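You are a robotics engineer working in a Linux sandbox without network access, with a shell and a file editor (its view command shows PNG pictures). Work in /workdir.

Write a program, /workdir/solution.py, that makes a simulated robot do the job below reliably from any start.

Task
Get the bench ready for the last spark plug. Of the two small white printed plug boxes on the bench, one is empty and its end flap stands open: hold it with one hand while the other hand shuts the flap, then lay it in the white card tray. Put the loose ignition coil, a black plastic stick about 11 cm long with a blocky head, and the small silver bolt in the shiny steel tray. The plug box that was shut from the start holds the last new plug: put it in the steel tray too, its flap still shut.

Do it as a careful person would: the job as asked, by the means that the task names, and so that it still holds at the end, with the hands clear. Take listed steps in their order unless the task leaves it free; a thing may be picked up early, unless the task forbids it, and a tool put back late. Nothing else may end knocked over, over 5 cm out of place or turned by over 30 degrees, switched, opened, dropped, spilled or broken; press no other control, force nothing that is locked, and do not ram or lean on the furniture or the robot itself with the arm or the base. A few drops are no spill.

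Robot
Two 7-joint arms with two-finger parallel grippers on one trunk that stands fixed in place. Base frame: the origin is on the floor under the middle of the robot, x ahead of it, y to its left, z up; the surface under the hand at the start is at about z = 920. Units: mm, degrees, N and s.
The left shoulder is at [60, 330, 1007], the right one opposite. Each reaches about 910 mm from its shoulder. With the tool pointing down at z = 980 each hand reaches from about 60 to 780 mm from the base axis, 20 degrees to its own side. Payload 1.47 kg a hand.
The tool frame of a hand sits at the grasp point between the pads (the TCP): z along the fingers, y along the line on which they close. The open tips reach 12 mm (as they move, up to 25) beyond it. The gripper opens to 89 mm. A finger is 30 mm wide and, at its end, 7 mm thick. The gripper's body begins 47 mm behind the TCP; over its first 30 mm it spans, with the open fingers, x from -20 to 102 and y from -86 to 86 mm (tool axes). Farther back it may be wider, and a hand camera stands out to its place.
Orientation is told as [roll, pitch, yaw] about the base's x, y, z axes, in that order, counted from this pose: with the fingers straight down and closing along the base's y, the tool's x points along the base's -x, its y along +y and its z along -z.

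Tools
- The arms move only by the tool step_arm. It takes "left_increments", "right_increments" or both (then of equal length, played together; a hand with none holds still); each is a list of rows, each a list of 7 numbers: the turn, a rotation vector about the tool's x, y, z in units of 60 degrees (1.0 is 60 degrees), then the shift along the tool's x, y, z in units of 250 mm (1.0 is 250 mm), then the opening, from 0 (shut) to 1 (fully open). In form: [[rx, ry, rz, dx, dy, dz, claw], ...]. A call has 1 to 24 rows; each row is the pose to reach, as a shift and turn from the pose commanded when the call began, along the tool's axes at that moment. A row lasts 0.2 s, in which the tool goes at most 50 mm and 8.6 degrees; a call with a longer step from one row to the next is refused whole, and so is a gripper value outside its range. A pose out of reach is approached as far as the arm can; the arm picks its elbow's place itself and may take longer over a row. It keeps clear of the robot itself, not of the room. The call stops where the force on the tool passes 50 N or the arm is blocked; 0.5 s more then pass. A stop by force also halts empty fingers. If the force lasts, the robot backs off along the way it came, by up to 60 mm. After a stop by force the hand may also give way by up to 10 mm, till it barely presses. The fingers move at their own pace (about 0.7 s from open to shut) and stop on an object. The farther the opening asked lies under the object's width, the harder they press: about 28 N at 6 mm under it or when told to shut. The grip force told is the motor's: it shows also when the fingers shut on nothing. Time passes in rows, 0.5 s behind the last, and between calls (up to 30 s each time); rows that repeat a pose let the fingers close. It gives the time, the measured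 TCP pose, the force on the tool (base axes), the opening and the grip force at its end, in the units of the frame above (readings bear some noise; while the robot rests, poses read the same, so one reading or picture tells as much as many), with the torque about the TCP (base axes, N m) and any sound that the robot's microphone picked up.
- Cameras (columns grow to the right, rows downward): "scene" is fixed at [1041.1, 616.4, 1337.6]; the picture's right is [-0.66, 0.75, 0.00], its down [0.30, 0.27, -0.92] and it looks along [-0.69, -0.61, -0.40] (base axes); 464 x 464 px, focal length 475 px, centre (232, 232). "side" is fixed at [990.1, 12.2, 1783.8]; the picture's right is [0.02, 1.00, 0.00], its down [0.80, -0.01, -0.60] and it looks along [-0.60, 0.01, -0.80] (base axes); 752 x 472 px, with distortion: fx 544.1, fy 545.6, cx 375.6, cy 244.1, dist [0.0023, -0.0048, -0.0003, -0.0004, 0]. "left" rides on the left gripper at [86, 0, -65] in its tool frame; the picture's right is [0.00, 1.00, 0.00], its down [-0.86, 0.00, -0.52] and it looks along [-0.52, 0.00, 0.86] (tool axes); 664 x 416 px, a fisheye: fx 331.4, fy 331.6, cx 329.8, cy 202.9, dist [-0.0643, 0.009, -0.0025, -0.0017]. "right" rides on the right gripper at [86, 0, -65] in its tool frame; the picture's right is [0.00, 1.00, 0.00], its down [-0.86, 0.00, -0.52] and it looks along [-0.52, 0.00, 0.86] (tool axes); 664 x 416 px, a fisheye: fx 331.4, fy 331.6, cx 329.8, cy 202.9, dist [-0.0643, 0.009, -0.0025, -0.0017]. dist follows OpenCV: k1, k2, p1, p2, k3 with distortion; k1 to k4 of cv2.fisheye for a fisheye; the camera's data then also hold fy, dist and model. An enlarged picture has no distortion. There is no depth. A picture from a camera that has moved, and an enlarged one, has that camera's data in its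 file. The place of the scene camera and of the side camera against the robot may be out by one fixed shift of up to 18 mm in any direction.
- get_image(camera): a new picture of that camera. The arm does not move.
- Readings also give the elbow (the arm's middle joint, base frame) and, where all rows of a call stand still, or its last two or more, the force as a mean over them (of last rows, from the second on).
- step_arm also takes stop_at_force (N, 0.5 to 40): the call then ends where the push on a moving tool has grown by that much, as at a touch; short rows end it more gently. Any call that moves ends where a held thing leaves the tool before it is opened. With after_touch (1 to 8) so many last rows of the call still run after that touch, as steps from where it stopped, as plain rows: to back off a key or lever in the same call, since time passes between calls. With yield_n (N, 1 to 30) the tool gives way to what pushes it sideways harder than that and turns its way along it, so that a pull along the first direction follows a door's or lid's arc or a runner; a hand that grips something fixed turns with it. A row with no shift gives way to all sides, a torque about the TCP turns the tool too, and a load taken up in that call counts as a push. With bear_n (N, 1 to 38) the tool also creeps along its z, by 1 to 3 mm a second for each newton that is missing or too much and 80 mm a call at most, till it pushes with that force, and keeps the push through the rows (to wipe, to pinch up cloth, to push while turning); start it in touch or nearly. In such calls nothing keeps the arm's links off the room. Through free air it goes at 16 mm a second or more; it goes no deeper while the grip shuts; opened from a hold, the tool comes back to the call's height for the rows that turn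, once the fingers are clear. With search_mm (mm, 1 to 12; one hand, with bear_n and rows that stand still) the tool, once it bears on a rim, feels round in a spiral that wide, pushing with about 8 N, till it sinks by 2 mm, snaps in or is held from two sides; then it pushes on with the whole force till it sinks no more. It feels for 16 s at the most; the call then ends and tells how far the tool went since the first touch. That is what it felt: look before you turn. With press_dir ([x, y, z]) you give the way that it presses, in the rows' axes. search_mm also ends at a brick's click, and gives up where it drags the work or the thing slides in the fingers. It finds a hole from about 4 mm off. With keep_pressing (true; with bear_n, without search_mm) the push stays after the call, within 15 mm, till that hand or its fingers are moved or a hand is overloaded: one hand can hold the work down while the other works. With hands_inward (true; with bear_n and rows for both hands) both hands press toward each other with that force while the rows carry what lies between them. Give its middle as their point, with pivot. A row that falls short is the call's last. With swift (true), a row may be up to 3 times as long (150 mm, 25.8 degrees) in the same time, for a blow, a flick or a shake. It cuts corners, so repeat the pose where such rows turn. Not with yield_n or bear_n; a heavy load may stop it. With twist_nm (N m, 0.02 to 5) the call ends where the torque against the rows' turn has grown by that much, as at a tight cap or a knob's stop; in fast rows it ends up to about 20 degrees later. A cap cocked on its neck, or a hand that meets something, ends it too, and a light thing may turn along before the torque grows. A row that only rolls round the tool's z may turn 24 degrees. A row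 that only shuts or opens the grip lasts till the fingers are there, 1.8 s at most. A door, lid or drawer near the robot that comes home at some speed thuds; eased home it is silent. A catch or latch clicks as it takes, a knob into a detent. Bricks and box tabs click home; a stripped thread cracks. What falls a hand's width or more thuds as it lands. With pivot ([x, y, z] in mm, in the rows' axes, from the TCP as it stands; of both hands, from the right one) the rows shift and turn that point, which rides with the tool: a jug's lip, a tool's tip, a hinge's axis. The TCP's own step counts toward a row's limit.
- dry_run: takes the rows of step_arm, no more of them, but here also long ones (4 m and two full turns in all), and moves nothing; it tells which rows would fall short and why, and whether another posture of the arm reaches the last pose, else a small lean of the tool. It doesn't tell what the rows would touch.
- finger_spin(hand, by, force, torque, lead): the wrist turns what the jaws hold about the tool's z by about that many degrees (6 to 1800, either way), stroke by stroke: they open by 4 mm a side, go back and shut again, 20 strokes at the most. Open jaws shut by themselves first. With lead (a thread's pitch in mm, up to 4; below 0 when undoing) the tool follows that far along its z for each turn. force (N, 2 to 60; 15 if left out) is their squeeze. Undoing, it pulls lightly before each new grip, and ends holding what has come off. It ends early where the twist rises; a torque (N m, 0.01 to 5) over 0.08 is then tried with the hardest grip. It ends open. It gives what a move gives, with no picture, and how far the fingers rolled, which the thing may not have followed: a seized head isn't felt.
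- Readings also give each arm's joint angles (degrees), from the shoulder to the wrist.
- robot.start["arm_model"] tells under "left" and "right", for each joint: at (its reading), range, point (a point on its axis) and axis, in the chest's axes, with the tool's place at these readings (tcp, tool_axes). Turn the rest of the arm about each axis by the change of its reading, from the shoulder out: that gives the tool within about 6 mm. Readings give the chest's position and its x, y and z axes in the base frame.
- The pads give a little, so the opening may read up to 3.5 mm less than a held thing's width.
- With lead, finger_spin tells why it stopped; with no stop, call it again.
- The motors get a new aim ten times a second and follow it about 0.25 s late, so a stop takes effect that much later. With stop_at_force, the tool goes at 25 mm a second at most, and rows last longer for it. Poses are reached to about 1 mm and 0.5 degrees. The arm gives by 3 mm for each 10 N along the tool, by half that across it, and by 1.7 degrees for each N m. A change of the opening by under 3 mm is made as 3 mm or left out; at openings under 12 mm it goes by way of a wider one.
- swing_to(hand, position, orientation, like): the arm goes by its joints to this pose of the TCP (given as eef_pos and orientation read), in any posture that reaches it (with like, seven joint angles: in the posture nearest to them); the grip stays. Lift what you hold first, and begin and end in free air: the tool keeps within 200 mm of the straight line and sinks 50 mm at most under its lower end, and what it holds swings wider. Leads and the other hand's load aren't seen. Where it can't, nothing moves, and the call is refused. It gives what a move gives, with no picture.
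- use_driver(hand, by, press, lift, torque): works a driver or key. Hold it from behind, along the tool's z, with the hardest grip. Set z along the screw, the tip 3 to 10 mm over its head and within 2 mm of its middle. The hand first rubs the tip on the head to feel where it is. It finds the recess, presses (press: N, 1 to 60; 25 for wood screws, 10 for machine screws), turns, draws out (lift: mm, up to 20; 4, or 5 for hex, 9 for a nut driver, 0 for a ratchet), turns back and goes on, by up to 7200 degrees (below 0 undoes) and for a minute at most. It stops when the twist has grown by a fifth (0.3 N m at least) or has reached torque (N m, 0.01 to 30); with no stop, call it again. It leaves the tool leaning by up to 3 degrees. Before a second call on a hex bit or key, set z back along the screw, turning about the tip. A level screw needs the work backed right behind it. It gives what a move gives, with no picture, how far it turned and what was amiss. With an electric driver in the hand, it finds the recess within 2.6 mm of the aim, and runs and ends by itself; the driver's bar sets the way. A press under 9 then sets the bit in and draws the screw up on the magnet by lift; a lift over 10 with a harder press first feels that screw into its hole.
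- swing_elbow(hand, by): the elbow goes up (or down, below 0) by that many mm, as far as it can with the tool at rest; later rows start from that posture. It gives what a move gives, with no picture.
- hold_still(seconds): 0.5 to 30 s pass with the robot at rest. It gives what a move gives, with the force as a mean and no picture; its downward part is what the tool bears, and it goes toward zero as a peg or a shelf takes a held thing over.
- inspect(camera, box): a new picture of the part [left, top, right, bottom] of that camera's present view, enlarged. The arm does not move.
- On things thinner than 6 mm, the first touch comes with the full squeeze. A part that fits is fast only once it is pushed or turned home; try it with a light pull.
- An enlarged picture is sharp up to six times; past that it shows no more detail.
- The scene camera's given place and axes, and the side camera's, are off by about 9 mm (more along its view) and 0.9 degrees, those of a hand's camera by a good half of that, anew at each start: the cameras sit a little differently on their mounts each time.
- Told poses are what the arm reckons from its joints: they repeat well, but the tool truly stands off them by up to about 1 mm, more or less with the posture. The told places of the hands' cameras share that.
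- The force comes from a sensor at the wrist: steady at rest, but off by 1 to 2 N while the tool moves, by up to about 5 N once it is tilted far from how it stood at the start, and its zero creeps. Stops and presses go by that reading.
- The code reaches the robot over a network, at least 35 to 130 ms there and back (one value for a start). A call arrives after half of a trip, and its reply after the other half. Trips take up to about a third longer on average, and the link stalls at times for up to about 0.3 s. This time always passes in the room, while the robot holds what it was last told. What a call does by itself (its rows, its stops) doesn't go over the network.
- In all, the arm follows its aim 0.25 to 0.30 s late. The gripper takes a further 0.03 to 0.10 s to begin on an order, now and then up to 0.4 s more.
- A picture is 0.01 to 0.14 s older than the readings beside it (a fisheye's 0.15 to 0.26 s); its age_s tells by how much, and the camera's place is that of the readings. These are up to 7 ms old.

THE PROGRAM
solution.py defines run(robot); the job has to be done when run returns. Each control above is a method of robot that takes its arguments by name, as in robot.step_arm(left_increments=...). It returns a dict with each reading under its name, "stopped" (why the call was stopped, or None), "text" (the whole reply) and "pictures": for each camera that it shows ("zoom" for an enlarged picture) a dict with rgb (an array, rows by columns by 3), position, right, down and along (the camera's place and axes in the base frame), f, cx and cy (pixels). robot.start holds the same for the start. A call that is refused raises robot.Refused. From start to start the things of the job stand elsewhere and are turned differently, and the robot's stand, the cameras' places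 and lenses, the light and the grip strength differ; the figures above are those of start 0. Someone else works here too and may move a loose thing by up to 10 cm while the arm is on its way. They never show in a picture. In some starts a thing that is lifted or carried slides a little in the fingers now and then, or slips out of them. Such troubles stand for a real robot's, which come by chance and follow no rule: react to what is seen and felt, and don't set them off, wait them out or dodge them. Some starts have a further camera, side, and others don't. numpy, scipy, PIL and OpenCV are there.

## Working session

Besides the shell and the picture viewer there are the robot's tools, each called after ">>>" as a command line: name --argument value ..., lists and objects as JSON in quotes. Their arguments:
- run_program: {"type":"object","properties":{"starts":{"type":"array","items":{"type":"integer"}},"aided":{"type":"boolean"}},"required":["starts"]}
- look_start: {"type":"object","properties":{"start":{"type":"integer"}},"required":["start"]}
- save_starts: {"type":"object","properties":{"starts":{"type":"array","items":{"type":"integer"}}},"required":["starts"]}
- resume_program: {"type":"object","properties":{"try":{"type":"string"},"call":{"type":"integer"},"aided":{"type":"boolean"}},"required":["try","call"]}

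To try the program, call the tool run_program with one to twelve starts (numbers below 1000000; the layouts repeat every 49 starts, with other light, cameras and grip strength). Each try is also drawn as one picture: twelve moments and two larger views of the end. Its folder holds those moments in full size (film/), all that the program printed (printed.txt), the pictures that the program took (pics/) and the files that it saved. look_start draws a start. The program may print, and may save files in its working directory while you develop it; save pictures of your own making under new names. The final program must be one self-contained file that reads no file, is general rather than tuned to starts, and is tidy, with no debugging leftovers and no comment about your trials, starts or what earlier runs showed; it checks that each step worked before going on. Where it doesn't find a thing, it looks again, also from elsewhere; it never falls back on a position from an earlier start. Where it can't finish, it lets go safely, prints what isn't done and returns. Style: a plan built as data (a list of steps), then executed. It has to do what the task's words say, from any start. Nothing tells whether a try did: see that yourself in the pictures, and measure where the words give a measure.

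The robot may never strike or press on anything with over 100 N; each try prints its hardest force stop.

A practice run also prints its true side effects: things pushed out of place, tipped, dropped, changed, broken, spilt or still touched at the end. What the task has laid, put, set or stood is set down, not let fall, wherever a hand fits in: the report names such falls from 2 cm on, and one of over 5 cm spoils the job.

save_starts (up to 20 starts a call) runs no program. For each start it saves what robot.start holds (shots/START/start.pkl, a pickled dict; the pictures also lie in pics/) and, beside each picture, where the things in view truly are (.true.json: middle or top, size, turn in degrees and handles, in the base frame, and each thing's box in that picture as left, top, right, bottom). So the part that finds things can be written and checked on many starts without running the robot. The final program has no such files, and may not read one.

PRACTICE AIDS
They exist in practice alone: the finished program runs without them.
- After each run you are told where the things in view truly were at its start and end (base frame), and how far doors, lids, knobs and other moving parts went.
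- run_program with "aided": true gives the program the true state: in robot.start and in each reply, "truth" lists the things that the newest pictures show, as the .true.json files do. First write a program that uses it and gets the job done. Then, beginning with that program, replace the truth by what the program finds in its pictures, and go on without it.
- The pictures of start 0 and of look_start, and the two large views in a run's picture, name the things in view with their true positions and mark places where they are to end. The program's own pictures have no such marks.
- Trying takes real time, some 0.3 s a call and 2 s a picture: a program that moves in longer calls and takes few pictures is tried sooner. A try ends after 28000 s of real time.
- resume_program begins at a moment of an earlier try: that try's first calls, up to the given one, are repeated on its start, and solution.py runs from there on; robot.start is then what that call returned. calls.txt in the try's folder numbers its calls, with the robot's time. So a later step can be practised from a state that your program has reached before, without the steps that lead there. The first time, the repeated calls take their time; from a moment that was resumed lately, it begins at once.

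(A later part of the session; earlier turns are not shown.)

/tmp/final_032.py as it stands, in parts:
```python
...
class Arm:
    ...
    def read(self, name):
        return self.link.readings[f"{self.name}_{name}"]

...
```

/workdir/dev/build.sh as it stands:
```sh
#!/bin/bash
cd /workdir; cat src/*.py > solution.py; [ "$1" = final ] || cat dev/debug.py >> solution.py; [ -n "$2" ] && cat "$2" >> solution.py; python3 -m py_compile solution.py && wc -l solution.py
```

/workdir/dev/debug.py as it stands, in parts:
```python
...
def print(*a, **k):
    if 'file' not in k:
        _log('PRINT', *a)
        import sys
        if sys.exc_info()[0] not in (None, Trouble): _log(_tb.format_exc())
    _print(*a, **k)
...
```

>>> run_program --starts '[130,190,191,192,193,194,195,196,197,198,199,200]'

```text
start 130: the program ran to its end; ended at 345 s after 187 calls; force stops 0; side effects: none; picture: runs/032_start130/film.png
truly, at the start (base frame, mm): number 1 plug box middle [797.0, -417.0, 932.0], turned -179.0 degrees; end flap middle [736.0, -418.0, 953.0], turned to 130.0 degrees (shut 0.0, open 170.0); white card tray middle [341.0, -55.0, 935.0], turned -173.0 degrees; coil bolt middle [355.0, 103.0, 925.0], turned -90.0 degrees; steel parts tray middle [560.0, 271.0, 932.0], turned 75.0 degrees; ignition coil middle [757.0, 289.0, 932.0], turned -82.0 degrees; number 3 plug box middle [700.0, -200.0, 932.0], turned -90.0 degrees; cardboard plug sleeve middle [523.0, -130.0, 927.0], turned -80.0 degrees; cardboard plug sleeve middle [564.0, -204.0, 927.0], turned -150.0 degrees; old number 1 spark plug middle [696.0, 116.0, 927.0], turned 113.0 degrees; old number 2 spark plug middle [710.0, 61.0, 927.0], turned 96.0 degrees
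truly, at the end (base frame, mm): number 1 plug box middle [339.0, -56.0, 936.0], turned -173.0 degrees; end flap middle [289.0, -62.0, 936.0], turned to 0.0 degrees (shut 0.0, open 170.0); white card tray middle [341.0, -55.0, 935.0], turned -173.0 degrees; coil bolt middle [580.0, 217.0, 929.0], turned -138.0 degrees; steel parts tray middle [560.0, 271.0, 932.0], turned 75.0 degrees; ignition coil middle [544.0, 260.0, 936.0], turned -106.0 degrees; number 3 plug box middle [585.0, 281.0, 936.0], turned -105.0 degrees; blue rag middle [594.0, -585.0, 926.0], its own corners [[523.0, -727.0, 923.0], [528.0, -726.0, 929.0], [529.0, -445.0, 929.0], [525.0, -446.0, 923.0]], 53% lying open; red screwdriver middle [635.0, 515.0, 933.0], turned -31.0 degrees
truly, parts that move: end flap turns from 0 (shut) to 170 (open) degrees: 130 at the start, 0 to 130 on the way, 0 at the end; blue ratchet square drive turns from 0 (shut) to 360 (open) degrees: 0 at the start, 0 to 0 on the way, 0 at the end; end flap turns from 0 (shut) to 170 (open) degrees: 130 at the start, 130 to 130 on the way, 130 at the end; end flap turns from 0 (shut) to 170 (open) degrees: 0 at the start, 0 to 0 on the way, 0 at the end; blue ratchet reverse lever turns from -25 (shut) to 25 (open) degrees: 25 at the start, 25 to 25 on the way, 25 at the end; end flap turns from 0 (shut) to 170 (open) degrees: 130 at the start, 130 to 130 on the way, 130 at the end; end flap turns from 0 (shut) to 170 (open) degrees: 130 at the start, 130 to 130 on the way, 130 at the end; end flap turns from 0 (shut) to 170 (open) degrees: 130 at the start, 130 to 130 on the way, 130 at the end
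Trying to shut the flap of the empty box: the empty box is no longer where it was.
The bench is ready.

start 190: the program ran to its end; ended at 268 s after 140 calls; force stops 0; side effects: none; picture: runs/032_start190/film.png
truly, at the start (base frame, mm): number 1 plug box middle [501.0, -262.0, 932.0], turned -96.0 degrees; end flap middle [494.0, -322.0, 953.0], turned to 130.0 degrees (shut 0.0, open 170.0); white card tray middle [378.0, -131.0, 935.0], turned 153.0 degrees; coil bolt middle [405.0, 203.0, 925.0], turned -90.0 degrees; steel parts tray middle [564.0, 246.0, 932.0], turned 28.0 degrees; ignition coil middle [807.0, 389.0, 932.0], turned -82.0 degrees; number 3 plug box middle [750.0, -100.0, 932.0], turned -90.0 degrees; cardboard plug sleeve middle [573.0, -30.0, 927.0], turned -80.0 degrees; cardboard plug sleeve middle [614.0, -104.0, 927.0], turned -150.0 degrees
truly, at the end (base frame, mm): number 1 plug box middle [375.0, -130.0, 936.0], turned 154.0 degrees; end flap middle [330.0, -108.0, 936.0], turned to 0.0 degrees (shut 0.0, open 170.0); white card tray middle [378.0, -131.0, 935.0], turned 153.0 degrees; coil bolt middle [535.0, 196.0, 929.0], turned -167.0 degrees; steel parts tray middle [564.0, 246.0, 932.0], turned 28.0 degrees; ignition coil middle [555.0, 246.0, 936.0], turned -159.0 degrees; number 3 plug box middle [588.0, 234.0, 936.0], turned -153.0 degrees; blue rag middle [644.0, -485.0, 926.0], its own corners [[573.0, -627.0, 923.0], [578.0, -626.0, 929.0], [580.0, -345.0, 929.0], [576.0, -346.0, 923.0]], 53% lying open
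truly, parts that move: end flap turns from 0 (shut) to 170 (open) degrees: 130 at the start, 0 to 130 on the way, 0 at the end; blue ratchet square drive turns from 0 (shut) to 360 (open) degrees: 0 at the start, 0 to 0 on the way, 0 at the end; blue ratchet reverse lever turns from -25 (shut) to 25 (open) degrees: 25 at the start, 25 to 25 on the way, 25 at the end; end flap turns from 0 (shut) to 170 (open) degrees: 130 at the start, 130 to 130 on the way, 130 at the end; end flap turns from 0 (shut) to 170 (open) degrees: 0 at the start, 0 to 0 on the way, 0 at the end; end flap turns from 0 (shut) to 170 (open) degrees: 130 at the start, 130 to 130 on the way, 130 at the end; end flap turns from 0 (shut) to 170 (open) degrees: 130 at the start, 130 to 130 on the way, 130 at the end; end flap turns from 0 (shut) to 170 (open) degrees: 130 at the start, 130 to 130 on the way, 130 at the end
The bench is ready.

start 191: the program ran to its end; ended at 260 s after 138 calls; force stops 0; side effects: none; picture: runs/032_start191/film.png
truly, at the start (base frame, mm): number 1 plug box middle [652.0, -177.0, 932.0], turned 14.0 degrees; end flap middle [711.0, -162.0, 953.0], turned to 130.0 degrees (shut 0.0, open 170.0); white card tray middle [415.0, -214.0, 935.0], turned 178.0 degrees; coil bolt middle [405.0, 203.0, 925.0], turned -90.0 degrees; steel parts tray middle [597.0, 244.0, 932.0], turned -92.0 degrees; ignition coil middle [807.0, 389.0, 932.0], turned -82.0 degrees; number 3 plug box middle [750.0, -100.0, 932.0], turned -90.0 degrees; cardboard plug sleeve middle [573.0, -30.0, 927.0], turned -80.0 degrees; cardboard plug sleeve middle [614.0, -104.0, 927.0], turned -150.0 degrees
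truly, at the end (base frame, mm): number 1 plug box middle [412.0, -215.0, 936.0], turned 178.0 degrees; end flap middle [362.0, -213.0, 936.0], turned to 0.0 degrees (shut 0.0, open 170.0); white card tray middle [415.0, -214.0, 935.0], turned 178.0 degrees; coil bolt middle [629.0, 196.0, 929.0], turned -126.0 degrees; steel parts tray middle [597.0, 244.0, 932.0], turned -92.0 degrees; ignition coil middle [585.0, 236.0, 936.0], turned -90.0 degrees; number 3 plug box middle [618.0, 257.0, 936.0], turned -93.0 degrees; blue rag middle [644.0, -485.0, 926.0], its own corners [[573.0, -627.0, 923.0], [578.0, -626.0, 929.0], [580.0, -345.0, 929.0], [576.0, -346.0, 923.0]], 53% lying open
truly, parts that move: end flap turns from 0 (shut) to 170 (open) degrees: 130 at the start, 0 to 130 on the way, 0 at the end; blue ratchet square drive turns from 0 (shut) to 360 (open) degrees: 0 at the start, 0 to 0 on the way, 0 at the end; blue ratchet reverse lever turns from -25 (shut) to 25 (open) degrees: 25 at the start, 25 to 25 on the way, 25 at the end; end flap turns from 0 (shut) to 170 (open) degrees: 130 at the start, 130 to 130 on the way, 130 at the end; end flap turns from 0 (shut) to 170 (open) degrees: 0 at the start, 0 to 0 on the way, 0 at the end; end flap turns from 0 (shut) to 170 (open) degrees: 130 at the start, 130 to 130 on the way, 130 at the end; end flap turns from 0 (shut) to 170 (open) degrees: 130 at the start, 130 to 130 on the way, 130 at the end; end flap turns from 0 (shut) to 170 (open) degrees: 130 at the start, 130 to 130 on the way, 130 at the end
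The bench is ready.

start 192: the program ran to its end; ended at 292 s after 157 calls; force stops 0; side effects: none; picture: runs/032_start192/film.png
truly, at the start (base frame, mm): number 1 plug box middle [464.0, -214.0, 932.0], turned -2.0 degrees; end flap middle [524.0, -216.0, 953.0], turned to 130.0 degrees (shut 0.0, open 170.0); white card tray middle [378.0, -39.0, 935.0], turned -162.0 degrees; coil bolt middle [355.0, 153.0, 925.0], turned -90.0 degrees; steel parts tray middle [507.0, 190.0, 932.0], turned -174.0 degrees; ignition coil middle [757.0, 339.0, 932.0], turned -82.0 degrees; number 3 plug box middle [700.0, -150.0, 932.0], turned -90.0 degrees; cardboard plug sleeve middle [523.0, -80.0, 927.0], turned -80.0 degrees; cardboard plug sleeve middle [564.0, -154.0, 927.0], turned -150.0 degrees; end flap middle [700.0, -201.0, 932.0], turned to 0.0 degrees (shut 0.0, open 170.0); old number 1 spark plug middle [696.0, 166.0, 927.0], turned 113.0 degrees
truly, at the end (base frame, mm): number 1 plug box middle [375.0, -40.0, 936.0], turned -162.0 degrees; end flap middle [327.0, -56.0, 936.0], turned to 0.0 degrees (shut 0.0, open 170.0); white card tray middle [378.0, -39.0, 935.0], turned -162.0 degrees; coil bolt middle [551.0, 227.0, 929.0], turned -26.0 degrees; steel parts tray middle [507.0, 189.0, 932.0], turned -174.0 degrees; ignition coil middle [525.0, 177.0, 936.0], turned 6.0 degrees; number 3 plug box middle [491.0, 208.0, 936.0], turned -174.0 degrees; blue rag middle [594.0, -535.0, 926.0], its own corners [[523.0, -677.0, 923.0], [528.0, -676.0, 929.0], [530.0, -395.0, 929.0], [525.0, -396.0, 923.0]], 53% lying open; end flap middle [441.0, 202.0, 936.0], turned to 0.0 degrees (shut 0.0, open 170.0); red screwdriver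 middle [635.0, 565.0, 933.0], turned -31.0 degrees
truly, parts that move: end flap turns from 0 (shut) to 170 (open) degrees: 130 at the start, 130 to 130 on the way, 130 at the end; end flap turns from 0 (shut) to 170 (open) degrees: 0 at the start, 0 to 0 on the way, 0 at the end; end flap turns from 0 (shut) to 170 (open) degrees: 130 at the start, 0 to 130 on the way, 0 at the end; blue ratchet square drive turns from 0 (shut) to 360 (open) degrees: 0 at the start, 0 to 0 on the way, 0 at the end; blue ratchet reverse lever turns from -25 (shut) to 25 (open) degrees: 25 at the start, 25 to 25 on the way, 25 at the end; end flap turns from 0 (shut) to 170 (open) degrees: 130 at the start, 130 to 130 on the way, 130 at the end; end flap turns from 0 (shut) to 170 (open) degrees: 130 at the start, 130 to 130 on the way, 130 at the end; end flap turns from 0 (shut) to 170 (open) degrees: 130 at the start, 130 to 130 on the way, 130 at the end
Trying to put the coil in the steel tray: the coil is not between the fingers.
The bench is ready.

start 193: the program ran to its end; ended at 292 s after 154 calls; force stops 0; side effects: none; picture: runs/032_start193/film.png
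truly, at the start (base frame, mm): number 1 plug box middle [600.0, -289.0, 932.0], turned 136.0 degrees; end flap middle [557.0, -247.0, 953.0], turned to 130.0 degrees (shut 0.0, open 170.0); white card tray middle [477.0, -158.0, 935.0], turned 18.0 degrees; coil bolt middle [505.0, 103.0, 925.0], turned -90.0 degrees; steel parts tray middle [553.0, 229.0, 932.0], turned -9.0 degrees; ignition coil middle [907.0, 289.0, 932.0], turned -82.0 degrees; number 3 plug box middle [850.0, -200.0, 932.0], turned -90.0 degrees
truly, at the end (base frame, mm): number 1 plug box middle [475.0, -158.0, 936.0], turned -162.0 degrees; end flap middle [428.0, -174.0, 936.0], turned to 0.0 degrees (shut 0.0, open 170.0); white card tray middle [477.0, -158.0, 935.0], turned 18.0 degrees; coil bolt middle [593.0, 190.0, 929.0], turned 137.0 degrees; steel parts tray middle [553.0, 229.0, 932.0], turned -9.0 degrees; ignition coil middle [569.0, 240.0, 936.0], turned 173.0 degrees; number 3 plug box middle [535.0, 211.0, 936.0], turned 171.0 degrees; end flap middle [485.0, 218.0, 936.0], turned to 0.0 degrees (shut 0.0, open 170.0)
truly, parts that move: end flap turns from 0 (shut) to 170 (open) degrees: 130 at the start, -0 to 130 on the way, 0 at the end; end flap turns from 0 (shut) to 170 (open) degrees: 130 at the start, 130 to 130 on the way, 130 at the end; end flap turns from 0 (shut) to 170 (open) degrees: 0 at the start, 0 to 0 on the way, 0 at the end; blue ratchet reverse lever turns from -25 (shut) to 25 (open) degrees: 25 at the start, 25 to 25 on the way, 25 at the end; blue ratchet square drive turns from 0 (shut) to 360 (open) degrees: 0 at the start, 0 to 0 on the way, 0 at the end; end flap turns from 0 (shut) to 170 (open) degrees: 130 at the start, 130 to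 130 on the way, 130 at the end; end flap turns from 0 (shut) to 170 (open) degrees: 130 at the start, 130 to 130 on the way, 130 at the end; end flap turns from 0 (shut) to 170 (open) degrees: 0 at the start, 0 to 0 on the way, 0 at the end
Trying to put the coil in the steel tray: the coil is not between the fingers.
The bench is ready.

start 194: the program ran to its end; ended at 304 s after 160 calls; force stops 0; side effects: none; picture: runs/032_start194/film.png
truly, at the start (base frame, mm): number 1 plug box middle [471.0, -420.0, 932.0], turned 133.0 degrees; end flap middle [430.0, -376.0, 953.0], turned to 130.0 degrees (shut 0.0, open 170.0); white card tray middle [371.0, -150.0, 935.0], turned -24.0 degrees; coil bolt middle [355.0, 153.0, 925.0], turned -90.0 degrees; steel parts tray middle [375.0, 295.0, 932.0], turned 36.0 degrees; ignition coil middle [757.0, 339.0, 932.0], turned -82.0 degrees; number 3 plug box middle [700.0, -150.0, 932.0], turned -90.0 degrees; cardboard plug sleeve middle [523.0, -80.0, 927.0], turned -80.0 degrees; cardboard plug sleeve middle [564.0, -154.0, 927.0], turned -150.0 degrees; old number 1 spark plug middle [696.0, 166.0, 927.0], turned 113.0 degrees; old number 2 spark plug middle [710.0, 111.0, 927.0], turned 96.0 degrees; blue rag middle [595.0, -535.0, 926.0], its own corners [[523.0, -677.0, 923.0], [528.0, -676.0, 929.0], [530.0, -395.0, 929.0], [526.0, -396.0, 923.0]], 53% lying open
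truly, at the end (base frame, mm): number 1 plug box middle [369.0, -149.0, 936.0], turned 156.0 degrees; end flap middle [323.0, -128.0, 936.0], turned to 0.0 degrees (shut 0.0, open 170.0); white card tray middle [371.0, -150.0, 935.0], turned -24.0 degrees; coil bolt middle [358.0, 240.0, 929.0], turned -177.0 degrees; steel parts tray middle [376.0, 294.0, 932.0], turned 36.0 degrees; ignition coil middle [360.0, 297.0, 936.0], turned -143.0 degrees; number 3 plug box middle [401.0, 286.0, 936.0], turned -144.0 degrees; end flap middle [361.0, 256.0, 936.0], turned to 0.0 degrees (shut 0.0, open 170.0); blue rag middle [595.0, -535.0, 926.0], its own corners [[523.0, -677.0, 923.0], [528.0, -676.0, 929.0], [530.0, -395.0, 929.0], [526.0, -396.0, 923.0]], 53% lying open; red screwdriver middle [635.0, 565.0, 933.0], turned -31.0 degrees
truly, parts that move: end flap turns from 0 (shut) to 170 (open) degrees: 130 at the start, -0 to 130 on the way, 0 at the end; blue ratchet square drive turns from 0 (shut) to 360 (open) degrees: 0 at the start, 0 to 0 on the way, 0 at the end; end flap turns from 0 (shut) to 170 (open) degrees: 130 at the start, 130 to 130 on the way, 130 at the end; end flap turns from 0 (shut) to 170 (open) degrees: 0 at the start, 0 to 0 on the way, 0 at the end; blue ratchet reverse lever turns from -25 (shut) to 25 (open) degrees: 25 at the start, 25 to 25 on the way, 25 at the end; end flap turns from 0 (shut) to 170 (open) degrees: 130 at the start, 130 to 130 on the way, 130 at the end; end flap turns from 0 (shut) to 170 (open) degrees: 130 at the start, 130 to 130 on the way, 130 at the end; end flap turns from 0 (shut) to 170 (open) degrees: 130 at the start, 130 to 130 on the way, 130 at the end
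The bench is ready.

start 195: the program ran to its end; ended at 276 s after 147 calls; force stops 0; side effects: none; picture: runs/032_start195/film.png
truly, at the start (base frame, mm): number 1 plug box middle [378.0, -202.0, 932.0], turned -61.0 degrees; end flap middle [407.0, -255.0, 953.0], turned to 130.0 degrees (shut 0.0, open 170.0); white card tray middle [340.0, -65.0, 935.0], turned -176.0 degrees; coil bolt middle [305.0, 154.0, 925.0], turned -90.0 degrees; steel parts tray middle [323.0, 303.0, 932.0], turned 157.0 degrees; ignition coil middle [707.0, 339.0, 932.0], turned -82.0 degrees; number 3 plug box middle [650.0, -150.0, 932.0], turned -90.0 degrees; cardboard plug sleeve middle [514.0, -154.0, 927.0], turned -150.0 degrees; cardboard plug sleeve middle [473.0, -80.0, 927.0], turned -80.0 degrees; blue rag middle [545.0, -535.0, 926.0], its own corners [[473.0, -677.0, 923.0], [478.0, -676.0, 929.0], [480.0, -395.0, 929.0], [476.0, -396.0, 923.0]], 53% lying open; end flap middle [650.0, -200.0, 932.0], turned to 0.0 degrees (shut 0.0, open 170.0); old number 1 spark plug middle [646.0, 166.0, 927.0], turned 113.0 degrees; old number 2 spark plug middle [660.0, 111.0, 927.0], turned 96.0 degrees; blue ratchet middle [746.0, -192.0, 934.0], turned -93.0 degrees
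truly, at the end (base frame, mm): number 1 plug box middle [338.0, -66.0, 936.0], turned -176.0 degrees; end flap middle [287.0, -70.0, 936.0], turned to 0.0 degrees (shut 0.0, open 170.0); white card tray middle [340.0, -65.0, 935.0], turned -176.0 degrees; coil bolt middle [379.0, 312.0, 929.0], turned -55.0 degrees; steel parts tray middle [323.0, 302.0, 932.0], turned 157.0 degrees; ignition coil middle [331.0, 284.0, 936.0], turned -24.0 degrees; number 3 plug box middle [315.0, 327.0, 936.0], turned -22.0 degrees; end flap middle [362.0, 308.0, 936.0], turned to 0.0 degrees (shut 0.0, open 170.0); blue rag middle [545.0, -535.0, 926.0], its own corners [[473.0, -677.0, 923.0], [478.0, -676.0, 929.0], [480.0, -395.0, 929.0], [476.0, -396.0, 923.0]], 53% lying open; red screwdriver middle [585.0, 565.0, 933.0], turned -31.0 degrees
truly, parts that move: end flap turns from 0 (shut) to 170 (open) degrees: 130 at the start, 130 to 130 on the way, 130 at the end; end flap turns from 0 (shut) to 170 (open) degrees: 0 at the start, 0 to 0 on the way, 0 at the end; end flap turns from 0 (shut) to 170 (open) degrees: 130 at the start, 0 to 130 on the way, 0 at the end; blue ratchet square drive turns from 0 (shut) to 360 (open) degrees: 0 at the start, 0 to 0 on the way, 0 at the end; blue ratchet reverse lever turns from -25 (shut) to 25 (open) degrees: 25 at the start, 25 to 25 on the way, 25 at the end; end flap turns from 0 (shut) to 170 (open) degrees: 130 at the start, 130 to 130 on the way, 130 at the end; end flap turns from 0 (shut) to 170 (open) degrees: 130 at the start, 130 to 130 on the way, 130 at the end; end flap turns from 0 (shut) to 170 (open) degrees: 130 at the start, 11.3 to 130 on the way, 11.3 at the end
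Trying to shut the flap of the empty box: the empty box is no longer where it was.
The bench is ready.

start 196: the program ran to its end; ended at 278 s after 142 calls; force stops 0; side effects: none; picture: runs/032_start196/film.png
truly, at the start (base frame, mm): number 1 plug box middle [427.0, -310.0, 932.0], turned -158.0 degrees; end flap middle [371.0, -332.0, 953.0], turned to 130.0 degrees (shut 0.0, open 170.0); white card tray middle [324.0, -133.0, 935.0], turned 76.0 degrees; coil bolt middle [305.0, 154.0, 925.0], turned -90.0 degrees; steel parts tray middle [281.0, 301.0, 932.0], turned 0.0 degrees; ignition coil middle [707.0, 339.0, 932.0], turned -82.0 degrees; number 3 plug box middle [650.0, -150.0, 932.0], turned -90.0 degrees; cardboard plug sleeve middle [514.0, -154.0, 927.0], turned -150.0 degrees; cardboard plug sleeve middle [473.0, -80.0, 927.0], turned -80.0 degrees; blue rag middle [545.0, -535.0, 926.0], its own corners [[473.0, -677.0, 923.0], [478.0, -676.0, 929.0], [480.0, -395.0, 929.0], [476.0, -396.0, 923.0]], 53% lying open; end flap middle [650.0, -200.0, 932.0], turned to 0.0 degrees (shut 0.0, open 170.0); old number 1 spark plug middle [646.0, 166.0, 927.0], turned 113.0 degrees; old number 2 spark plug middle [660.0, 111.0, 927.0], turned 96.0 degrees; blue ratchet middle [746.0, -192.0, 934.0], turned -93.0 degrees
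truly, at the end (base frame, mm): number 1 plug box middle [324.0, -136.0, 936.0], turned -104.0 degrees; end flap middle [312.0, -185.0, 936.0], turned to 0.0 degrees (shut 0.0, open 170.0); white card tray middle [324.0, -133.0, 935.0], turned 76.0 degrees; coil bolt middle [234.0, 269.0, 929.0], turned 147.0 degrees; steel parts tray middle [281.0, 301.0, 932.0], turned 0.0 degrees; ignition coil middle [269.0, 313.0, 936.0], turned 180.0 degrees; number 3 plug box middle [294.0, 281.0, 936.0], turned -1.0 degrees; end flap middle [344.0, 280.0, 936.0], turned to 0.0 degrees (shut 0.0, open 170.0); blue rag middle [545.0, -535.0, 926.0], its own corners [[473.0, -677.0, 923.0], [478.0, -676.0, 929.0], [480.0, -395.0, 929.0], [476.0, -396.0, 923.0]], 53% lying open; red screwdriver middle [585.0, 565.0, 933.0], turned -31.0 degrees
truly, parts that move: end flap turns from 0 (shut) to 170 (open) degrees: 130 at the start, 130 to 130 on the way, 130 at the end; end flap turns from 0 (shut) to 170 (open) degrees: 0 at the start, 0 to 0 on the way, 0 at the end; end flap turns from 0 (shut) to 170 (open) degrees: 130 at the start, 0 to 130 on the way, 0 at the end; blue ratchet square drive turns from 0 (shut) to 360 (open) degrees: 0 at the start, 0 to 0 on the way, 0 at the end; blue ratchet reverse lever turns from -25 (shut) to 25 (open) degrees: 25 at the start, 25 to 25 on the way, 25 at the end; end flap turns from 0 (shut) to 170 (open) degrees: 130 at the start, 130 to 130 on the way, 130 at the end; end flap turns from 0 (shut) to 170 (open) degrees: 130 at the start, 130 to 130 on the way, 130 at the end; end flap turns from 0 (shut) to 170 (open) degrees: 130 at the start, 0.1 to 130 on the way, 0.1 at the end
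The bench is ready.

start 197: the program ran to its end; ended at 275 s after 142 calls; force stops 0; side effects: none; picture: runs/032_start197/film.png
truly, at the start (base frame, mm): number 1 plug box middle [592.0, -349.0, 932.0], turned 129.0 degrees; end flap middle [554.0, -302.0, 953.0], turned to 130.0 degrees (shut 0.0, open 170.0); white card tray middle [452.0, -136.0, 935.0], turned -177.0 degrees; coil bolt middle [405.0, 103.0, 925.0], turned -90.0 degrees; steel parts tray middle [544.0, 73.0, 932.0], turned -141.0 degrees; ignition coil middle [807.0, 289.0, 932.0], turned -82.0 degrees; number 3 plug box middle [750.0, -200.0, 932.0], turned -90.0 degrees; cardboard plug sleeve middle [573.0, -130.0, 927.0], turned -80.0 degrees; old number 1 spark plug middle [746.0, 116.0, 927.0], turned 113.0 degrees; old number 2 spark plug middle [760.0, 61.0, 927.0], turned 96.0 degrees; vice jaw middle [292.0, -1000.0, 990.0], slid to 0.0 (shut 0.0, open 80.0); cardboard plug sleeve middle [614.0, -204.0, 927.0], turned -150.0 degrees; vice screw bar middle [218.0, -1000.0, 966.0], turned to 0.0 degrees (shut 0.0, open 200.0)
truly, at the end (base frame, mm): number 1 plug box middle [449.0, -136.0, 936.0], turned -177.0 degrees; end flap middle [398.0, -139.0, 936.0], turned to 0.0 degrees (shut 0.0, open 170.0); white card tray middle [452.0, -136.0, 935.0], turned -177.0 degrees; coil bolt middle [560.0, 126.0, 929.0], turned 6.0 degrees; steel parts tray middle [544.0, 73.0, 932.0], turned -141.0 degrees; ignition coil middle [564.0, 72.0, 936.0], turned 44.0 degrees; number 3 plug box middle [520.0, 79.0, 936.0], turned 40.0 degrees; blue rag middle [644.0, -585.0, 926.0], its own corners [[573.0, -727.0, 923.0], [578.0, -726.0, 929.0], [579.0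, -445.0, 929.0], [575.0, -446.0, 923.0]], 53% lying open
truly, parts that move: end flap turns from 0 (shut) to 170 (open) degrees: 130 at the start, 0 to 130 on the way, 0 at the end; vice jaw slides from 0 (shut) to 80 (open) mm: 0 at the start, 0 to 0 on the way, 0 at the end; vice screw bar turns from 0 (shut) to 200 (open) degrees: 0 at the start, 0 to 0 on the way, 0 at the end; blue ratchet reverse lever turns from -25 (shut) to 25 (open) degrees: 25 at the start, 25 to 25 on the way, 25 at the end; end flap turns from 0 (shut) to 170 (open) degrees: 130 at the start, 130 to 130 on the way, 130 at the end; end flap turns from 0 (shut) to 170 (open) degrees: 0 at the start, 0 to 0 on the way, 0 at the end; blue ratchet square drive turns from 0 (shut) to 360 (open) degrees: 0 at the start, 0 to 0 on the way, 0 at the end; end flap turns from 0 (shut) to 170 (open) degrees: 130 at the start, 130 to 130 on the way, 130 at the end
The bench is ready.

start 198: the program ran to its end; ended at 271 s after 139 calls; force stops 0; side effects: none; picture: runs/032_start198/film.png
truly, at the start (base frame, mm): number 1 plug box middle [645.0, -351.0, 932.0], turned -165.0 degrees; end flap middle [586.0, -366.0, 953.0], turned to 130.0 degrees (shut 0.0, open 170.0); white card tray middle [345.0, -260.0, 935.0], turned -81.0 degrees; coil bolt middle [355.0, 153.0, 925.0], turned -90.0 degrees; steel parts tray middle [468.0, 304.0, 932.0], turned -104.0 degrees; ignition coil middle [757.0, 339.0, 932.0], turned -82.0 degrees; number 3 plug box middle [700.0, -150.0, 932.0], turned -90.0 degrees; cardboard plug sleeve middle [523.0, -80.0, 927.0], turned -80.0 degrees; vice jaw middle [242.0, -950.0, 990.0], slid to 0.0 (shut 0.0, open 80.0); vice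 screw bar middle [168.0, -950.0, 966.0], turned to 0.0 degrees (shut 0.0, open 200.0); cardboard plug sleeve middle [564.0, -154.0, 927.0], turned -150.0 degrees; blue rag middle [594.0, -535.0, 926.0], its own corners [[523.0, -677.0, 923.0], [528.0, -676.0, 929.0], [529.0, -395.0, 929.0], [525.0, -396.0, 923.0]], 53% lying open; old number 2 spark plug middle [710.0, 111.0, 927.0], turned 96.0 degrees; old number 1 spark plug middle [696.0, 166.0, 927.0], turned 113.0 degrees
truly, at the end (base frame, mm): number 1 plug box middle [345.0, -259.0, 936.0], turned 99.0 degrees; end flap middle [338.0, -209.0, 936.0], turned to 0.0 degrees (shut 0.0, open 170.0); white card tray middle [345.0, -260.0, 935.0], turned -81.0 degrees; coil bolt middle [487.0, 251.0, 929.0], turned -136.0 degrees; steel parts tray middle [468.0, 304.0, 932.0], turned -104.0 degrees; ignition coil middle [454.0, 297.0, 936.0], turned -105.0 degrees; number 3 plug box middle [492.0, 315.0, 936.0], turned -104.0 degrees; end flap middle [480.0, 266.0, 936.0], turned to 0.0 degrees (shut 0.0, open 170.0); blue rag middle [594.0, -535.0, 926.0], its own corners [[523.0, -677.0, 923.0], [528.0, -676.0, 929.0], [529.0, -395.0, 929.0], [525.0, -396.0, 923.0]], 53% lying open; red screwdriver middle [635.0, 565.0, 933.0], turned -31.0 degrees
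truly, parts that move: end flap turns from 0 (shut) to 170 (open) degrees: 130 at the start, 0 to 130 on the way, 0 at the end; vice jaw slides from 0 (shut) to 80 (open) mm: 0 at the start, 0 to 0 on the way, 0 at the end; vice screw bar turns from 0 (shut) to 200 (open) degrees: 0 at the start, 0 to 0 on the way, 0 at the end; blue ratchet square drive turns from 0 (shut) to 360 (open) degrees: 0 at the start, 0 to 0 on the way, 0 at the end; end flap turns from 0 (shut) to 170 (open) degrees: 130 at the start, 130 to 130 on the way, 130 at the end; end flap turns from 0 (shut) to 170 (open) degrees: 0 at the start, 0 to 0 on the way, 0 at the end; blue ratchet reverse lever turns from -25 (shut) to 25 (open) degrees: 25 at the start, 25 to 25 on the way, 25 at the end; end flap turns from 0 (shut) to 170 (open) degrees: 130 at the start, 130 to 130 on the way, 130 at the end
The bench is ready.

start 199: the program ran to its end; ended at 268 s after 138 calls; force stops 0; side effects: none; picture: runs/032_start199/film.png
truly, at the start (base frame, mm): number 1 plug box middle [477.0, -275.0, 932.0], turned 174.0 degrees; end flap middle [417.0, -269.0, 953.0], turned to 130.0 degrees (shut 0.0, open 170.0); white card tray middle [341.0, 15.0, 935.0], turned 52.0 degrees; coil bolt middle [305.0, 203.0, 925.0], turned -90.0 degrees; steel parts tray middle [550.0, 359.0, 932.0], turned 107.0 degrees; ignition coil middle [707.0, 389.0, 932.0], turned -82.0 degrees; number 3 plug box middle [650.0, -100.0, 932.0], turned -90.0 degrees; cardboard plug sleeve middle [514.0, -104.0, 927.0], turned -150.0 degrees; cardboard plug sleeve middle [473.0, -30.0, 927.0], turned -80.0 degrees; end flap middle [650.0, -150.0, 932.0], turned to 0.0 degrees (shut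 0.0, open 170.0); old number 2 spark plug middle [660.0, 161.0, 927.0], turned 96.0 degrees; old number 1 spark plug middle [646.0, 216.0, 927.0], turned 113.0 degrees; blue rag middle [544.0, -485.0, 926.0], its own corners [[473.0, -627.0, 923.0], [478.0, -626.0, 929.0], [480.0, -345.0, 929.0], [476.0, -346.0, 923.0]], 53% lying open
truly, at the end (base frame, mm): number 1 plug box middle [339.0, 12.0, 936.0], turned -128.0 degrees; end flap middle [308.0, -27.0, 936.0], turned to 0.0 degrees (shut 0.0, open 170.0); white card tray middle [341.0, 15.0, 935.0], turned 52.0 degrees; coil bolt middle [594.0, 323.0, 929.0], turned -106.0 degrees; steel parts tray middle [550.0, 359.0, 932.0], turned 107.0 degrees; ignition coil middle [542.0, 343.0, 936.0], turned -73.0 degrees; number 3 plug box middle [565.0, 380.0, 936.0], turned -73.0 degrees; blue rag middle [544.0, -485.0, 926.0], its own corners [[473.0, -627.0, 923.0], [478.0, -626.0, 929.0], [480.0, -345.0, 929.0], [476.0, -346.0, 923.0]], 53% lying open; red screwdriver middle [585.0, 615.0, 933.0], turned -31.0 degrees; end flap middle [580.0, 332.0, 936.0], turned to 0.0 degrees (shut 0.0, open 170.0)
truly, parts that move: end flap turns from 0 (shut) to 170 (open) degrees: 130 at the start, 130 to 130 on the way, 130 at the end; end flap turns from 0 (shut) to 170 (open) degrees: 0 at the start, 0 to 0 on the way, 0 at the end; end flap turns from 0 (shut) to 170 (open) degrees: 130 at the start, 0 to 130 on the way, 0 at the end; blue ratchet square drive turns from 0 (shut) to 360 (open) degrees: 0 at the start, 0 to 0 on the way, 0 at the end; blue ratchet reverse lever turns from -25 (shut) to 25 (open) degrees: 25 at the start, 25 to 25 on the way, 25 at the end; end flap turns from 0 (shut) to 170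 (open) degrees: 130 at the start, 130 to 130 on the way, 130 at the end; end flap turns from 0 (shut) to 170 (open) degrees: 130 at the start, 130 to 130 on the way, 130 at the end; end flap turns from 0 (shut) to 170 (open) degrees: 130 at the start, 15 to 130 on the way, 15 at the end
The bench is ready.

start 200: the program ran to its end; ended at 327 s after 185 calls; force stops 0; side effects: none; picture: runs/032_start200/film.png
truly, at the start (base frame, mm): number 1 plug box middle [637.0, -143.0, 932.0], turned 113.0 degrees; end flap middle [614.0, -87.0, 953.0], turned to 130.0 degrees (shut 0.0, open 170.0); white card tray middle [389.0, -24.0, 935.0], turned -20.0 degrees; coil bolt middle [355.0, 153.0, 925.0], turned -90.0 degrees; steel parts tray middle [606.0, 305.0, 932.0], turned -71.0 degrees; ignition coil middle [757.0, 339.0, 932.0], turned -82.0 degrees; number 3 plug box middle [700.0, -150.0, 932.0], turned -90.0 degrees; cardboard plug sleeve middle [523.0, -80.0, 927.0], turned -80.0 degrees; cardboard plug sleeve middle [564.0, -154.0, 927.0], turned -150.0 degrees
truly, at the end (base frame, mm): number 1 plug box middle [385.0, -23.0, 936.0], turned 160.0 degrees; end flap middle [338.0, -6.0, 936.0], turned to 0.0 degrees (shut 0.0, open 170.0); white card tray middle [389.0, -24.0, 935.0], turned -19.0 degrees; coil bolt middle [652.0, 271.0, 929.0], turned -103.0 degrees; steel parts tray middle [606.0, 305.0, 932.0], turned -71.0 degrees; ignition coil middle [600.0, 288.0, 936.0], turned -70.0 degrees; number 3 plug box middle [621.0, 326.0, 936.0], turned -70.0 degrees; blue rag middle [594.0, -535.0, 926.0], its own corners [[523.0, -677.0, 923.0], [528.0, -676.0, 929.0], [530.0, -395.0, 929.0], [525.0, -396.0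, 923.0]], 53% lying open; red screwdriver middle [635.0, 565.0, 933.0], turned -31.0 degrees
truly, parts that move: end flap turns from 0 (shut) to 170 (open) degrees: 130 at the start, -0 to 130 on the way, 0 at the end; blue ratchet square drive turns from 0 (shut) to 360 (open) degrees: 0 at the start, 0 to 0 on the way, 0 at the end; blue ratchet reverse lever turns from -25 (shut) to 25 (open) degrees: 25 at the start, 25 to 25 on the way, 25 at the end; end flap turns from 0 (shut) to 170 (open) degrees: 130 at the start, 130 to 130 on the way, 130 at the end; end flap turns from 0 (shut) to 170 (open) degrees: 0 at the start, 0 to 0 on the way, 0 at the end; end flap turns from 0 (shut) to 170 (open) degrees: 130 at the start, 130 to 130 on the way, 130 at the end; end flap turns from 0 (shut) to 170 (open) degrees: 129.9 at the start, 129.9 to 129.9 on the way, 129.9 at the end; end flap turns from 0 (shut) to 170 (open) degrees: 129.9 at the start, 129.9 to 129.9 on the way, 129.9 at the end
Trying to shut the flap of the empty box: the empty box is not between the fingers.
Trying to shut the flap of the empty box: the empty box is not between the fingers.
The bench is ready.
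```

```bash
cd /workdir && cat > solution.py <<'E'
def run(robot):
    for _ in range(10):
        robot.hold_still(seconds=28)
    for camera in robot.start["pictures"]:
        truth = robot.get_image(camera=camera).get("truth")
        things = truth if isinstance(truth, list) else truth.get("things", [])
        print(camera, [(t["name"], t["centre"]) for t in things if "box" in t["name"] or "flap" in t["name"]])
E
```

```text
(no output)
```

>>> run_program --starts '[195,196,199]' --aided true

```text
start 195: the program ran to its end; ended at 286 s after 14 calls; force stops 0; side effects: none; picture: runs/033_start195/film.png
truly, at the start (base frame, mm): number 1 plug box middle [378.0, -202.0, 932.0], turned -61.0 degrees; end flap middle [407.0, -255.0, 953.0], turned to 130.0 degrees (shut 0.0, open 170.0); white card tray middle [340.0, -65.0, 935.0], turned -176.0 degrees; coil bolt middle [305.0, 154.0, 925.0], turned -90.0 degrees; steel parts tray middle [323.0, 303.0, 932.0], turned 157.0 degrees; ignition coil middle [707.0, 339.0, 932.0], turned -82.0 degrees; number 3 plug box middle [650.0, -150.0, 932.0], turned -90.0 degrees; cardboard plug sleeve middle [514.0, -154.0, 927.0], turned -150.0 degrees; cardboard plug sleeve middle [473.0, -80.0, 927.0], turned -80.0 degrees; blue rag middle [545.0, -535.0, 926.0], its own corners [[473.0, -677.0, 923.0], [478.0, -676.0, 929.0], [480.0, -395.0, 929.0], [476.0, -396.0, 923.0]], 53% lying open; end flap middle [650.0, -200.0, 932.0], turned to 0.0 degrees (shut 0.0, open 170.0); old number 1 spark plug middle [646.0, 166.0, 927.0], turned 113.0 degrees; old number 2 spark plug middle [660.0, 111.0, 927.0], turned 96.0 degrees; blue ratchet middle [746.0, -192.0, 934.0], turned -93.0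 degrees
truly, at the end (base frame, mm): number 1 plug box middle [378.0, -202.0, 932.0], turned -61.0 degrees; end flap middle [407.0, -255.0, 953.0], turned to 130.0 degrees (shut 0.0, open 170.0); white card tray middle [340.0, -65.0, 935.0], turned -176.0 degrees; coil bolt middle [305.0, 154.0, 925.0], turned -90.0 degrees; steel parts tray middle [323.0, 303.0, 932.0], turned 157.0 degrees; ignition coil middle [707.0, 339.0, 932.0], turned -82.0 degrees; number 3 plug box middle [650.0, -150.0, 932.0], turned -90.0 degrees; cardboard plug sleeve middle [514.0, -154.0, 927.0], turned -150.0 degrees; cardboard plug sleeve middle [473.0, -80.0, 927.0], turned -80.0 degrees; blue rag middle [545.0, -535.0, 926.0], its own corners [[473.0, -677.0, 923.0], [478.0, -676.0, 929.0], [480.0, -395.0, 929.0], [476.0, -396.0, 923.0]], 53% lying open; end flap middle [650.0, -200.0, 932.0], turned to 0.0 degrees (shut 0.0, open 170.0); old number 1 spark plug middle [646.0, 166.0, 927.0], turned 113.0 degrees; old number 2 spark plug middle [660.0, 111.0, 927.0], turned 96.0 degrees; blue ratchet middle [746.0, -192.0, 934.0], turned -93.0 degrees
truly, parts that move: end flap turns from 0 (shut) to 170 (open) degrees: 130 at the start, 130 to 130 on the way, 130 at the end; end flap turns from 0 (shut) to 170 (open) degrees: 0 at the start, 0 to 0 on the way, 0 at the end
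scene [('number 1 plug box', [378.0, -202.0, 932.0]), ('end flap', [407.0, -255.0, 953.0]), ('number 3 plug box', [650.0, -150.0, 932.0]), ('end flap', [650.0, -200.0, 932.0])]
right [('number 1 plug box', [378.0, -202.0, 932.0]), ('end flap', [407.0, -255.0, 953.0]), ('number 3 plug box', [650.0, -150.0, 932.0]), ('end flap', [650.0, -200.0, 932.0])]
left [('number 1 plug box', [378.0, -202.0, 932.0]), ('end flap', [407.0, -255.0, 953.0]), ('number 3 plug box', [650.0, -150.0, 932.0]), ('end flap', [650.0, -200.0, 932.0])]
side [('number 1 plug box', [378.0, -202.0, 932.0]), ('end flap', [407.0, -255.0, 953.0]), ('number 3 plug box', [650.0, -150.0, 932.0]), ('end flap', [650.0, -200.0, 932.0])]

start 196: the program ran to its end; ended at 286 s after 14 calls; force stops 0; side effects: none; picture: runs/033_start196/film.png
truly, at the start (base frame, mm): number 1 plug box middle [427.0, -310.0, 932.0], turned -158.0 degrees; end flap middle [371.0, -332.0, 953.0], turned to 130.0 degrees (shut 0.0, open 170.0); white card tray middle [324.0, -133.0, 935.0], turned 76.0 degrees; coil bolt middle [305.0, 154.0, 925.0], turned -90.0 degrees; steel parts tray middle [281.0, 301.0, 932.0], turned 0.0 degrees; ignition coil middle [707.0, 339.0, 932.0], turned -82.0 degrees; number 3 plug box middle [650.0, -150.0, 932.0], turned -90.0 degrees; cardboard plug sleeve middle [514.0, -154.0, 927.0], turned -150.0 degrees; cardboard plug sleeve middle [473.0, -80.0, 927.0], turned -80.0 degrees; blue rag middle [545.0, -535.0, 926.0], its own corners [[473.0, -677.0, 923.0], [478.0, -676.0, 929.0], [480.0, -395.0, 929.0], [476.0, -396.0, 923.0]], 53% lying open; end flap middle [650.0, -200.0, 932.0], turned to 0.0 degrees (shut 0.0, open 170.0); old number 1 spark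 plug middle [646.0, 166.0, 927.0], turned 113.0 degrees; old number 2 spark plug middle [660.0, 111.0, 927.0], turned 96.0 degrees; blue ratchet middle [746.0, -192.0, 934.0], turned -93.0 degrees
truly, at the end (base frame, mm): number 1 plug box middle [427.0, -310.0, 932.0], turned -158.0 degrees; end flap middle [371.0, -332.0, 953.0], turned to 130.0 degrees (shut 0.0, open 170.0); white card tray middle [324.0, -133.0, 935.0], turned 76.0 degrees; coil bolt middle [305.0, 154.0, 925.0], turned -90.0 degrees; steel parts tray middle [281.0, 301.0, 932.0], turned 0.0 degrees; ignition coil middle [707.0, 339.0, 932.0], turned -82.0 degrees; number 3 plug box middle [650.0, -150.0, 932.0], turned -90.0 degrees; cardboard plug sleeve middle [514.0, -154.0, 927.0], turned -150.0 degrees; cardboard plug sleeve middle [473.0, -80.0, 927.0], turned -80.0 degrees; blue rag middle [545.0, -535.0, 926.0], its own corners [[473.0, -677.0, 923.0], [478.0, -676.0, 929.0], [480.0, -395.0, 929.0], [476.0, -396.0, 923.0]], 53% lying open; end flap middle [650.0, -200.0, 932.0], turned to 0.0 degrees (shut 0.0, open 170.0); old number 1 spark plug middle [646.0, 166.0, 927.0], turned 113.0 degrees; old number 2 spark plug middle [660.0, 111.0, 927.0], turned 96.0 degrees; blue ratchet middle [746.0, -192.0, 934.0], turned -93.0 degrees
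truly, parts that move: end flap turns from 0 (shut) to 170 (open) degrees: 130 at the start, 130 to 130 on the way, 130 at the end; end flap turns from 0 (shut) to 170 (open) degrees: 0 at the start, 0 to 0 on the way, 0 at the end
scene [('number 1 plug box', [427.0, -310.0, 932.0]), ('end flap', [371.0, -332.0, 953.0]), ('number 3 plug box', [650.0, -150.0, 932.0]), ('end flap', [650.0, -200.0, 932.0])]
right [('number 1 plug box', [427.0, -310.0, 932.0]), ('end flap', [371.0, -332.0, 953.0]), ('number 3 plug box', [650.0, -150.0, 932.0]), ('end flap', [650.0, -200.0, 932.0])]
left [('number 1 plug box', [427.0, -310.0, 932.0]), ('end flap', [371.0, -332.0, 953.0]), ('number 3 plug box', [650.0, -150.0, 932.0]), ('end flap', [650.0, -200.0, 932.0])]
side [('number 1 plug box', [427.0, -310.0, 932.0]), ('end flap', [371.0, -332.0, 953.0]), ('number 3 plug box', [650.0, -150.0, 932.0]), ('end flap', [650.0, -200.0, 932.0])]

start 199: the program ran to its end; ended at 287 s after 14 calls; force stops 0; side effects: none; picture: runs/033_start199/film.png
truly, at the start (base frame, mm): number 1 plug box middle [477.0, -275.0, 932.0], turned 174.0 degrees; end flap middle [417.0, -269.0, 953.0], turned to 130.0 degrees (shut 0.0, open 170.0); white card tray middle [341.0, 15.0, 935.0], turned 52.0 degrees; coil bolt middle [305.0, 203.0, 925.0], turned -90.0 degrees; steel parts tray middle [550.0, 359.0, 932.0], turned 107.0 degrees; ignition coil middle [707.0, 389.0, 932.0], turned -82.0 degrees; number 3 plug box middle [650.0, -100.0, 932.0], turned -90.0 degrees; cardboard plug sleeve middle [514.0, -104.0, 927.0], turned -150.0 degrees; cardboard plug sleeve middle [473.0, -30.0, 927.0], turned -80.0 degrees; end flap middle [650.0, -150.0, 932.0],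 turned to 0.0 degrees (shut 0.0, open 170.0); old number 2 spark plug middle [660.0, 161.0, 927.0], turned 96.0 degrees; old number 1 spark plug middle [646.0, 216.0, 927.0], turned 113.0 degrees; blue rag middle [544.0, -485.0, 926.0], its own corners [[473.0, -627.0, 923.0], [478.0, -626.0, 929.0], [480.0, -345.0, 929.0], [476.0, -346.0, 923.0]], 53% lying open
truly, at the end (base frame, mm): number 1 plug box middle [477.0, -275.0, 932.0], turned 174.0 degrees; end flap middle [417.0, -269.0, 953.0], turned to 130.0 degrees (shut 0.0, open 170.0); white card tray middle [341.0, 15.0, 935.0], turned 52.0 degrees; coil bolt middle [305.0, 203.0, 925.0], turned -90.0 degrees; steel parts tray middle [550.0, 359.0, 932.0], turned 107.0 degrees; ignition coil middle [707.0, 389.0, 932.0], turned -82.0 degrees; number 3 plug box middle [650.0, -100.0, 932.0], turned -90.0 degrees; cardboard plug sleeve middle [514.0, -104.0, 927.0], turned -150.0 degrees; cardboard plug sleeve middle [473.0, -30.0, 927.0], turned -80.0 degrees; end flap middle [650.0, -150.0, 932.0], turned to 0.0 degrees (shut 0.0, open 170.0); old number 2 spark plug middle [660.0, 161.0, 927.0], turned 96.0 degrees; old number 1 spark plug middle [646.0, 216.0, 927.0], turned 113.0 degrees; blue rag middle [544.0, -485.0, 926.0], its own corners [[473.0, -627.0, 923.0], [478.0, -626.0, 929.0], [480.0, -345.0, 929.0], [476.0, -346.0, 923.0]], 53% lying open
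truly, parts that move: end flap turns from 0 (shut) to 170 (open) degrees: 130 at the start, 130 to 130 on the way, 130 at the end; end flap turns from 0 (shut) to 170 (open) degrees: 0 at the start, 0 to 0 on the way, 0 at the end
scene [('number 1 plug box', [477.0, -275.0, 932.0]), ('end flap', [417.0, -269.0, 953.0]), ('number 3 plug box', [650.0, -100.0, 932.0]), ('end flap', [650.0, -150.0, 932.0])]
right [('number 1 plug box', [477.0, -275.0, 932.0]), ('end flap', [417.0, -269.0, 953.0]), ('number 3 plug box', [650.0, -100.0, 932.0]), ('end flap', [650.0, -150.0, 932.0])]
left [('number 1 plug box', [477.0, -275.0, 932.0]), ('end flap', [417.0, -269.0, 953.0]), ('number 3 plug box', [650.0, -100.0, 932.0]), ('end flap', [650.0, -150.0, 932.0])]
side [('number 1 plug box', [477.0, -275.0, 932.0]), ('end flap', [417.0, -269.0, 953.0]), ('number 3 plug box', [650.0, -100.0, 932.0]), ('end flap', [650.0, -150.0, 932.0])]
```

```bash
cd /workdir && dev/build.sh final && cmp solution.py /tmp/final_032.py && echo restored
```

```text
1860 solution.py
restored
```

```bash
cd /workdir; cmp solution.py /tmp/final_032.py && echo same; wc -l solution.py; python3 -c "import ast;ast.parse(open('solution.py').read());print('ok')"; grep -n "open(\|imwrite\|pickle\|truth" solution.py | head; ls
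```

```text
same
1860 solution.py
ok
__pycache__
dev
pics
runs
shots
solution.py
src
start0
```

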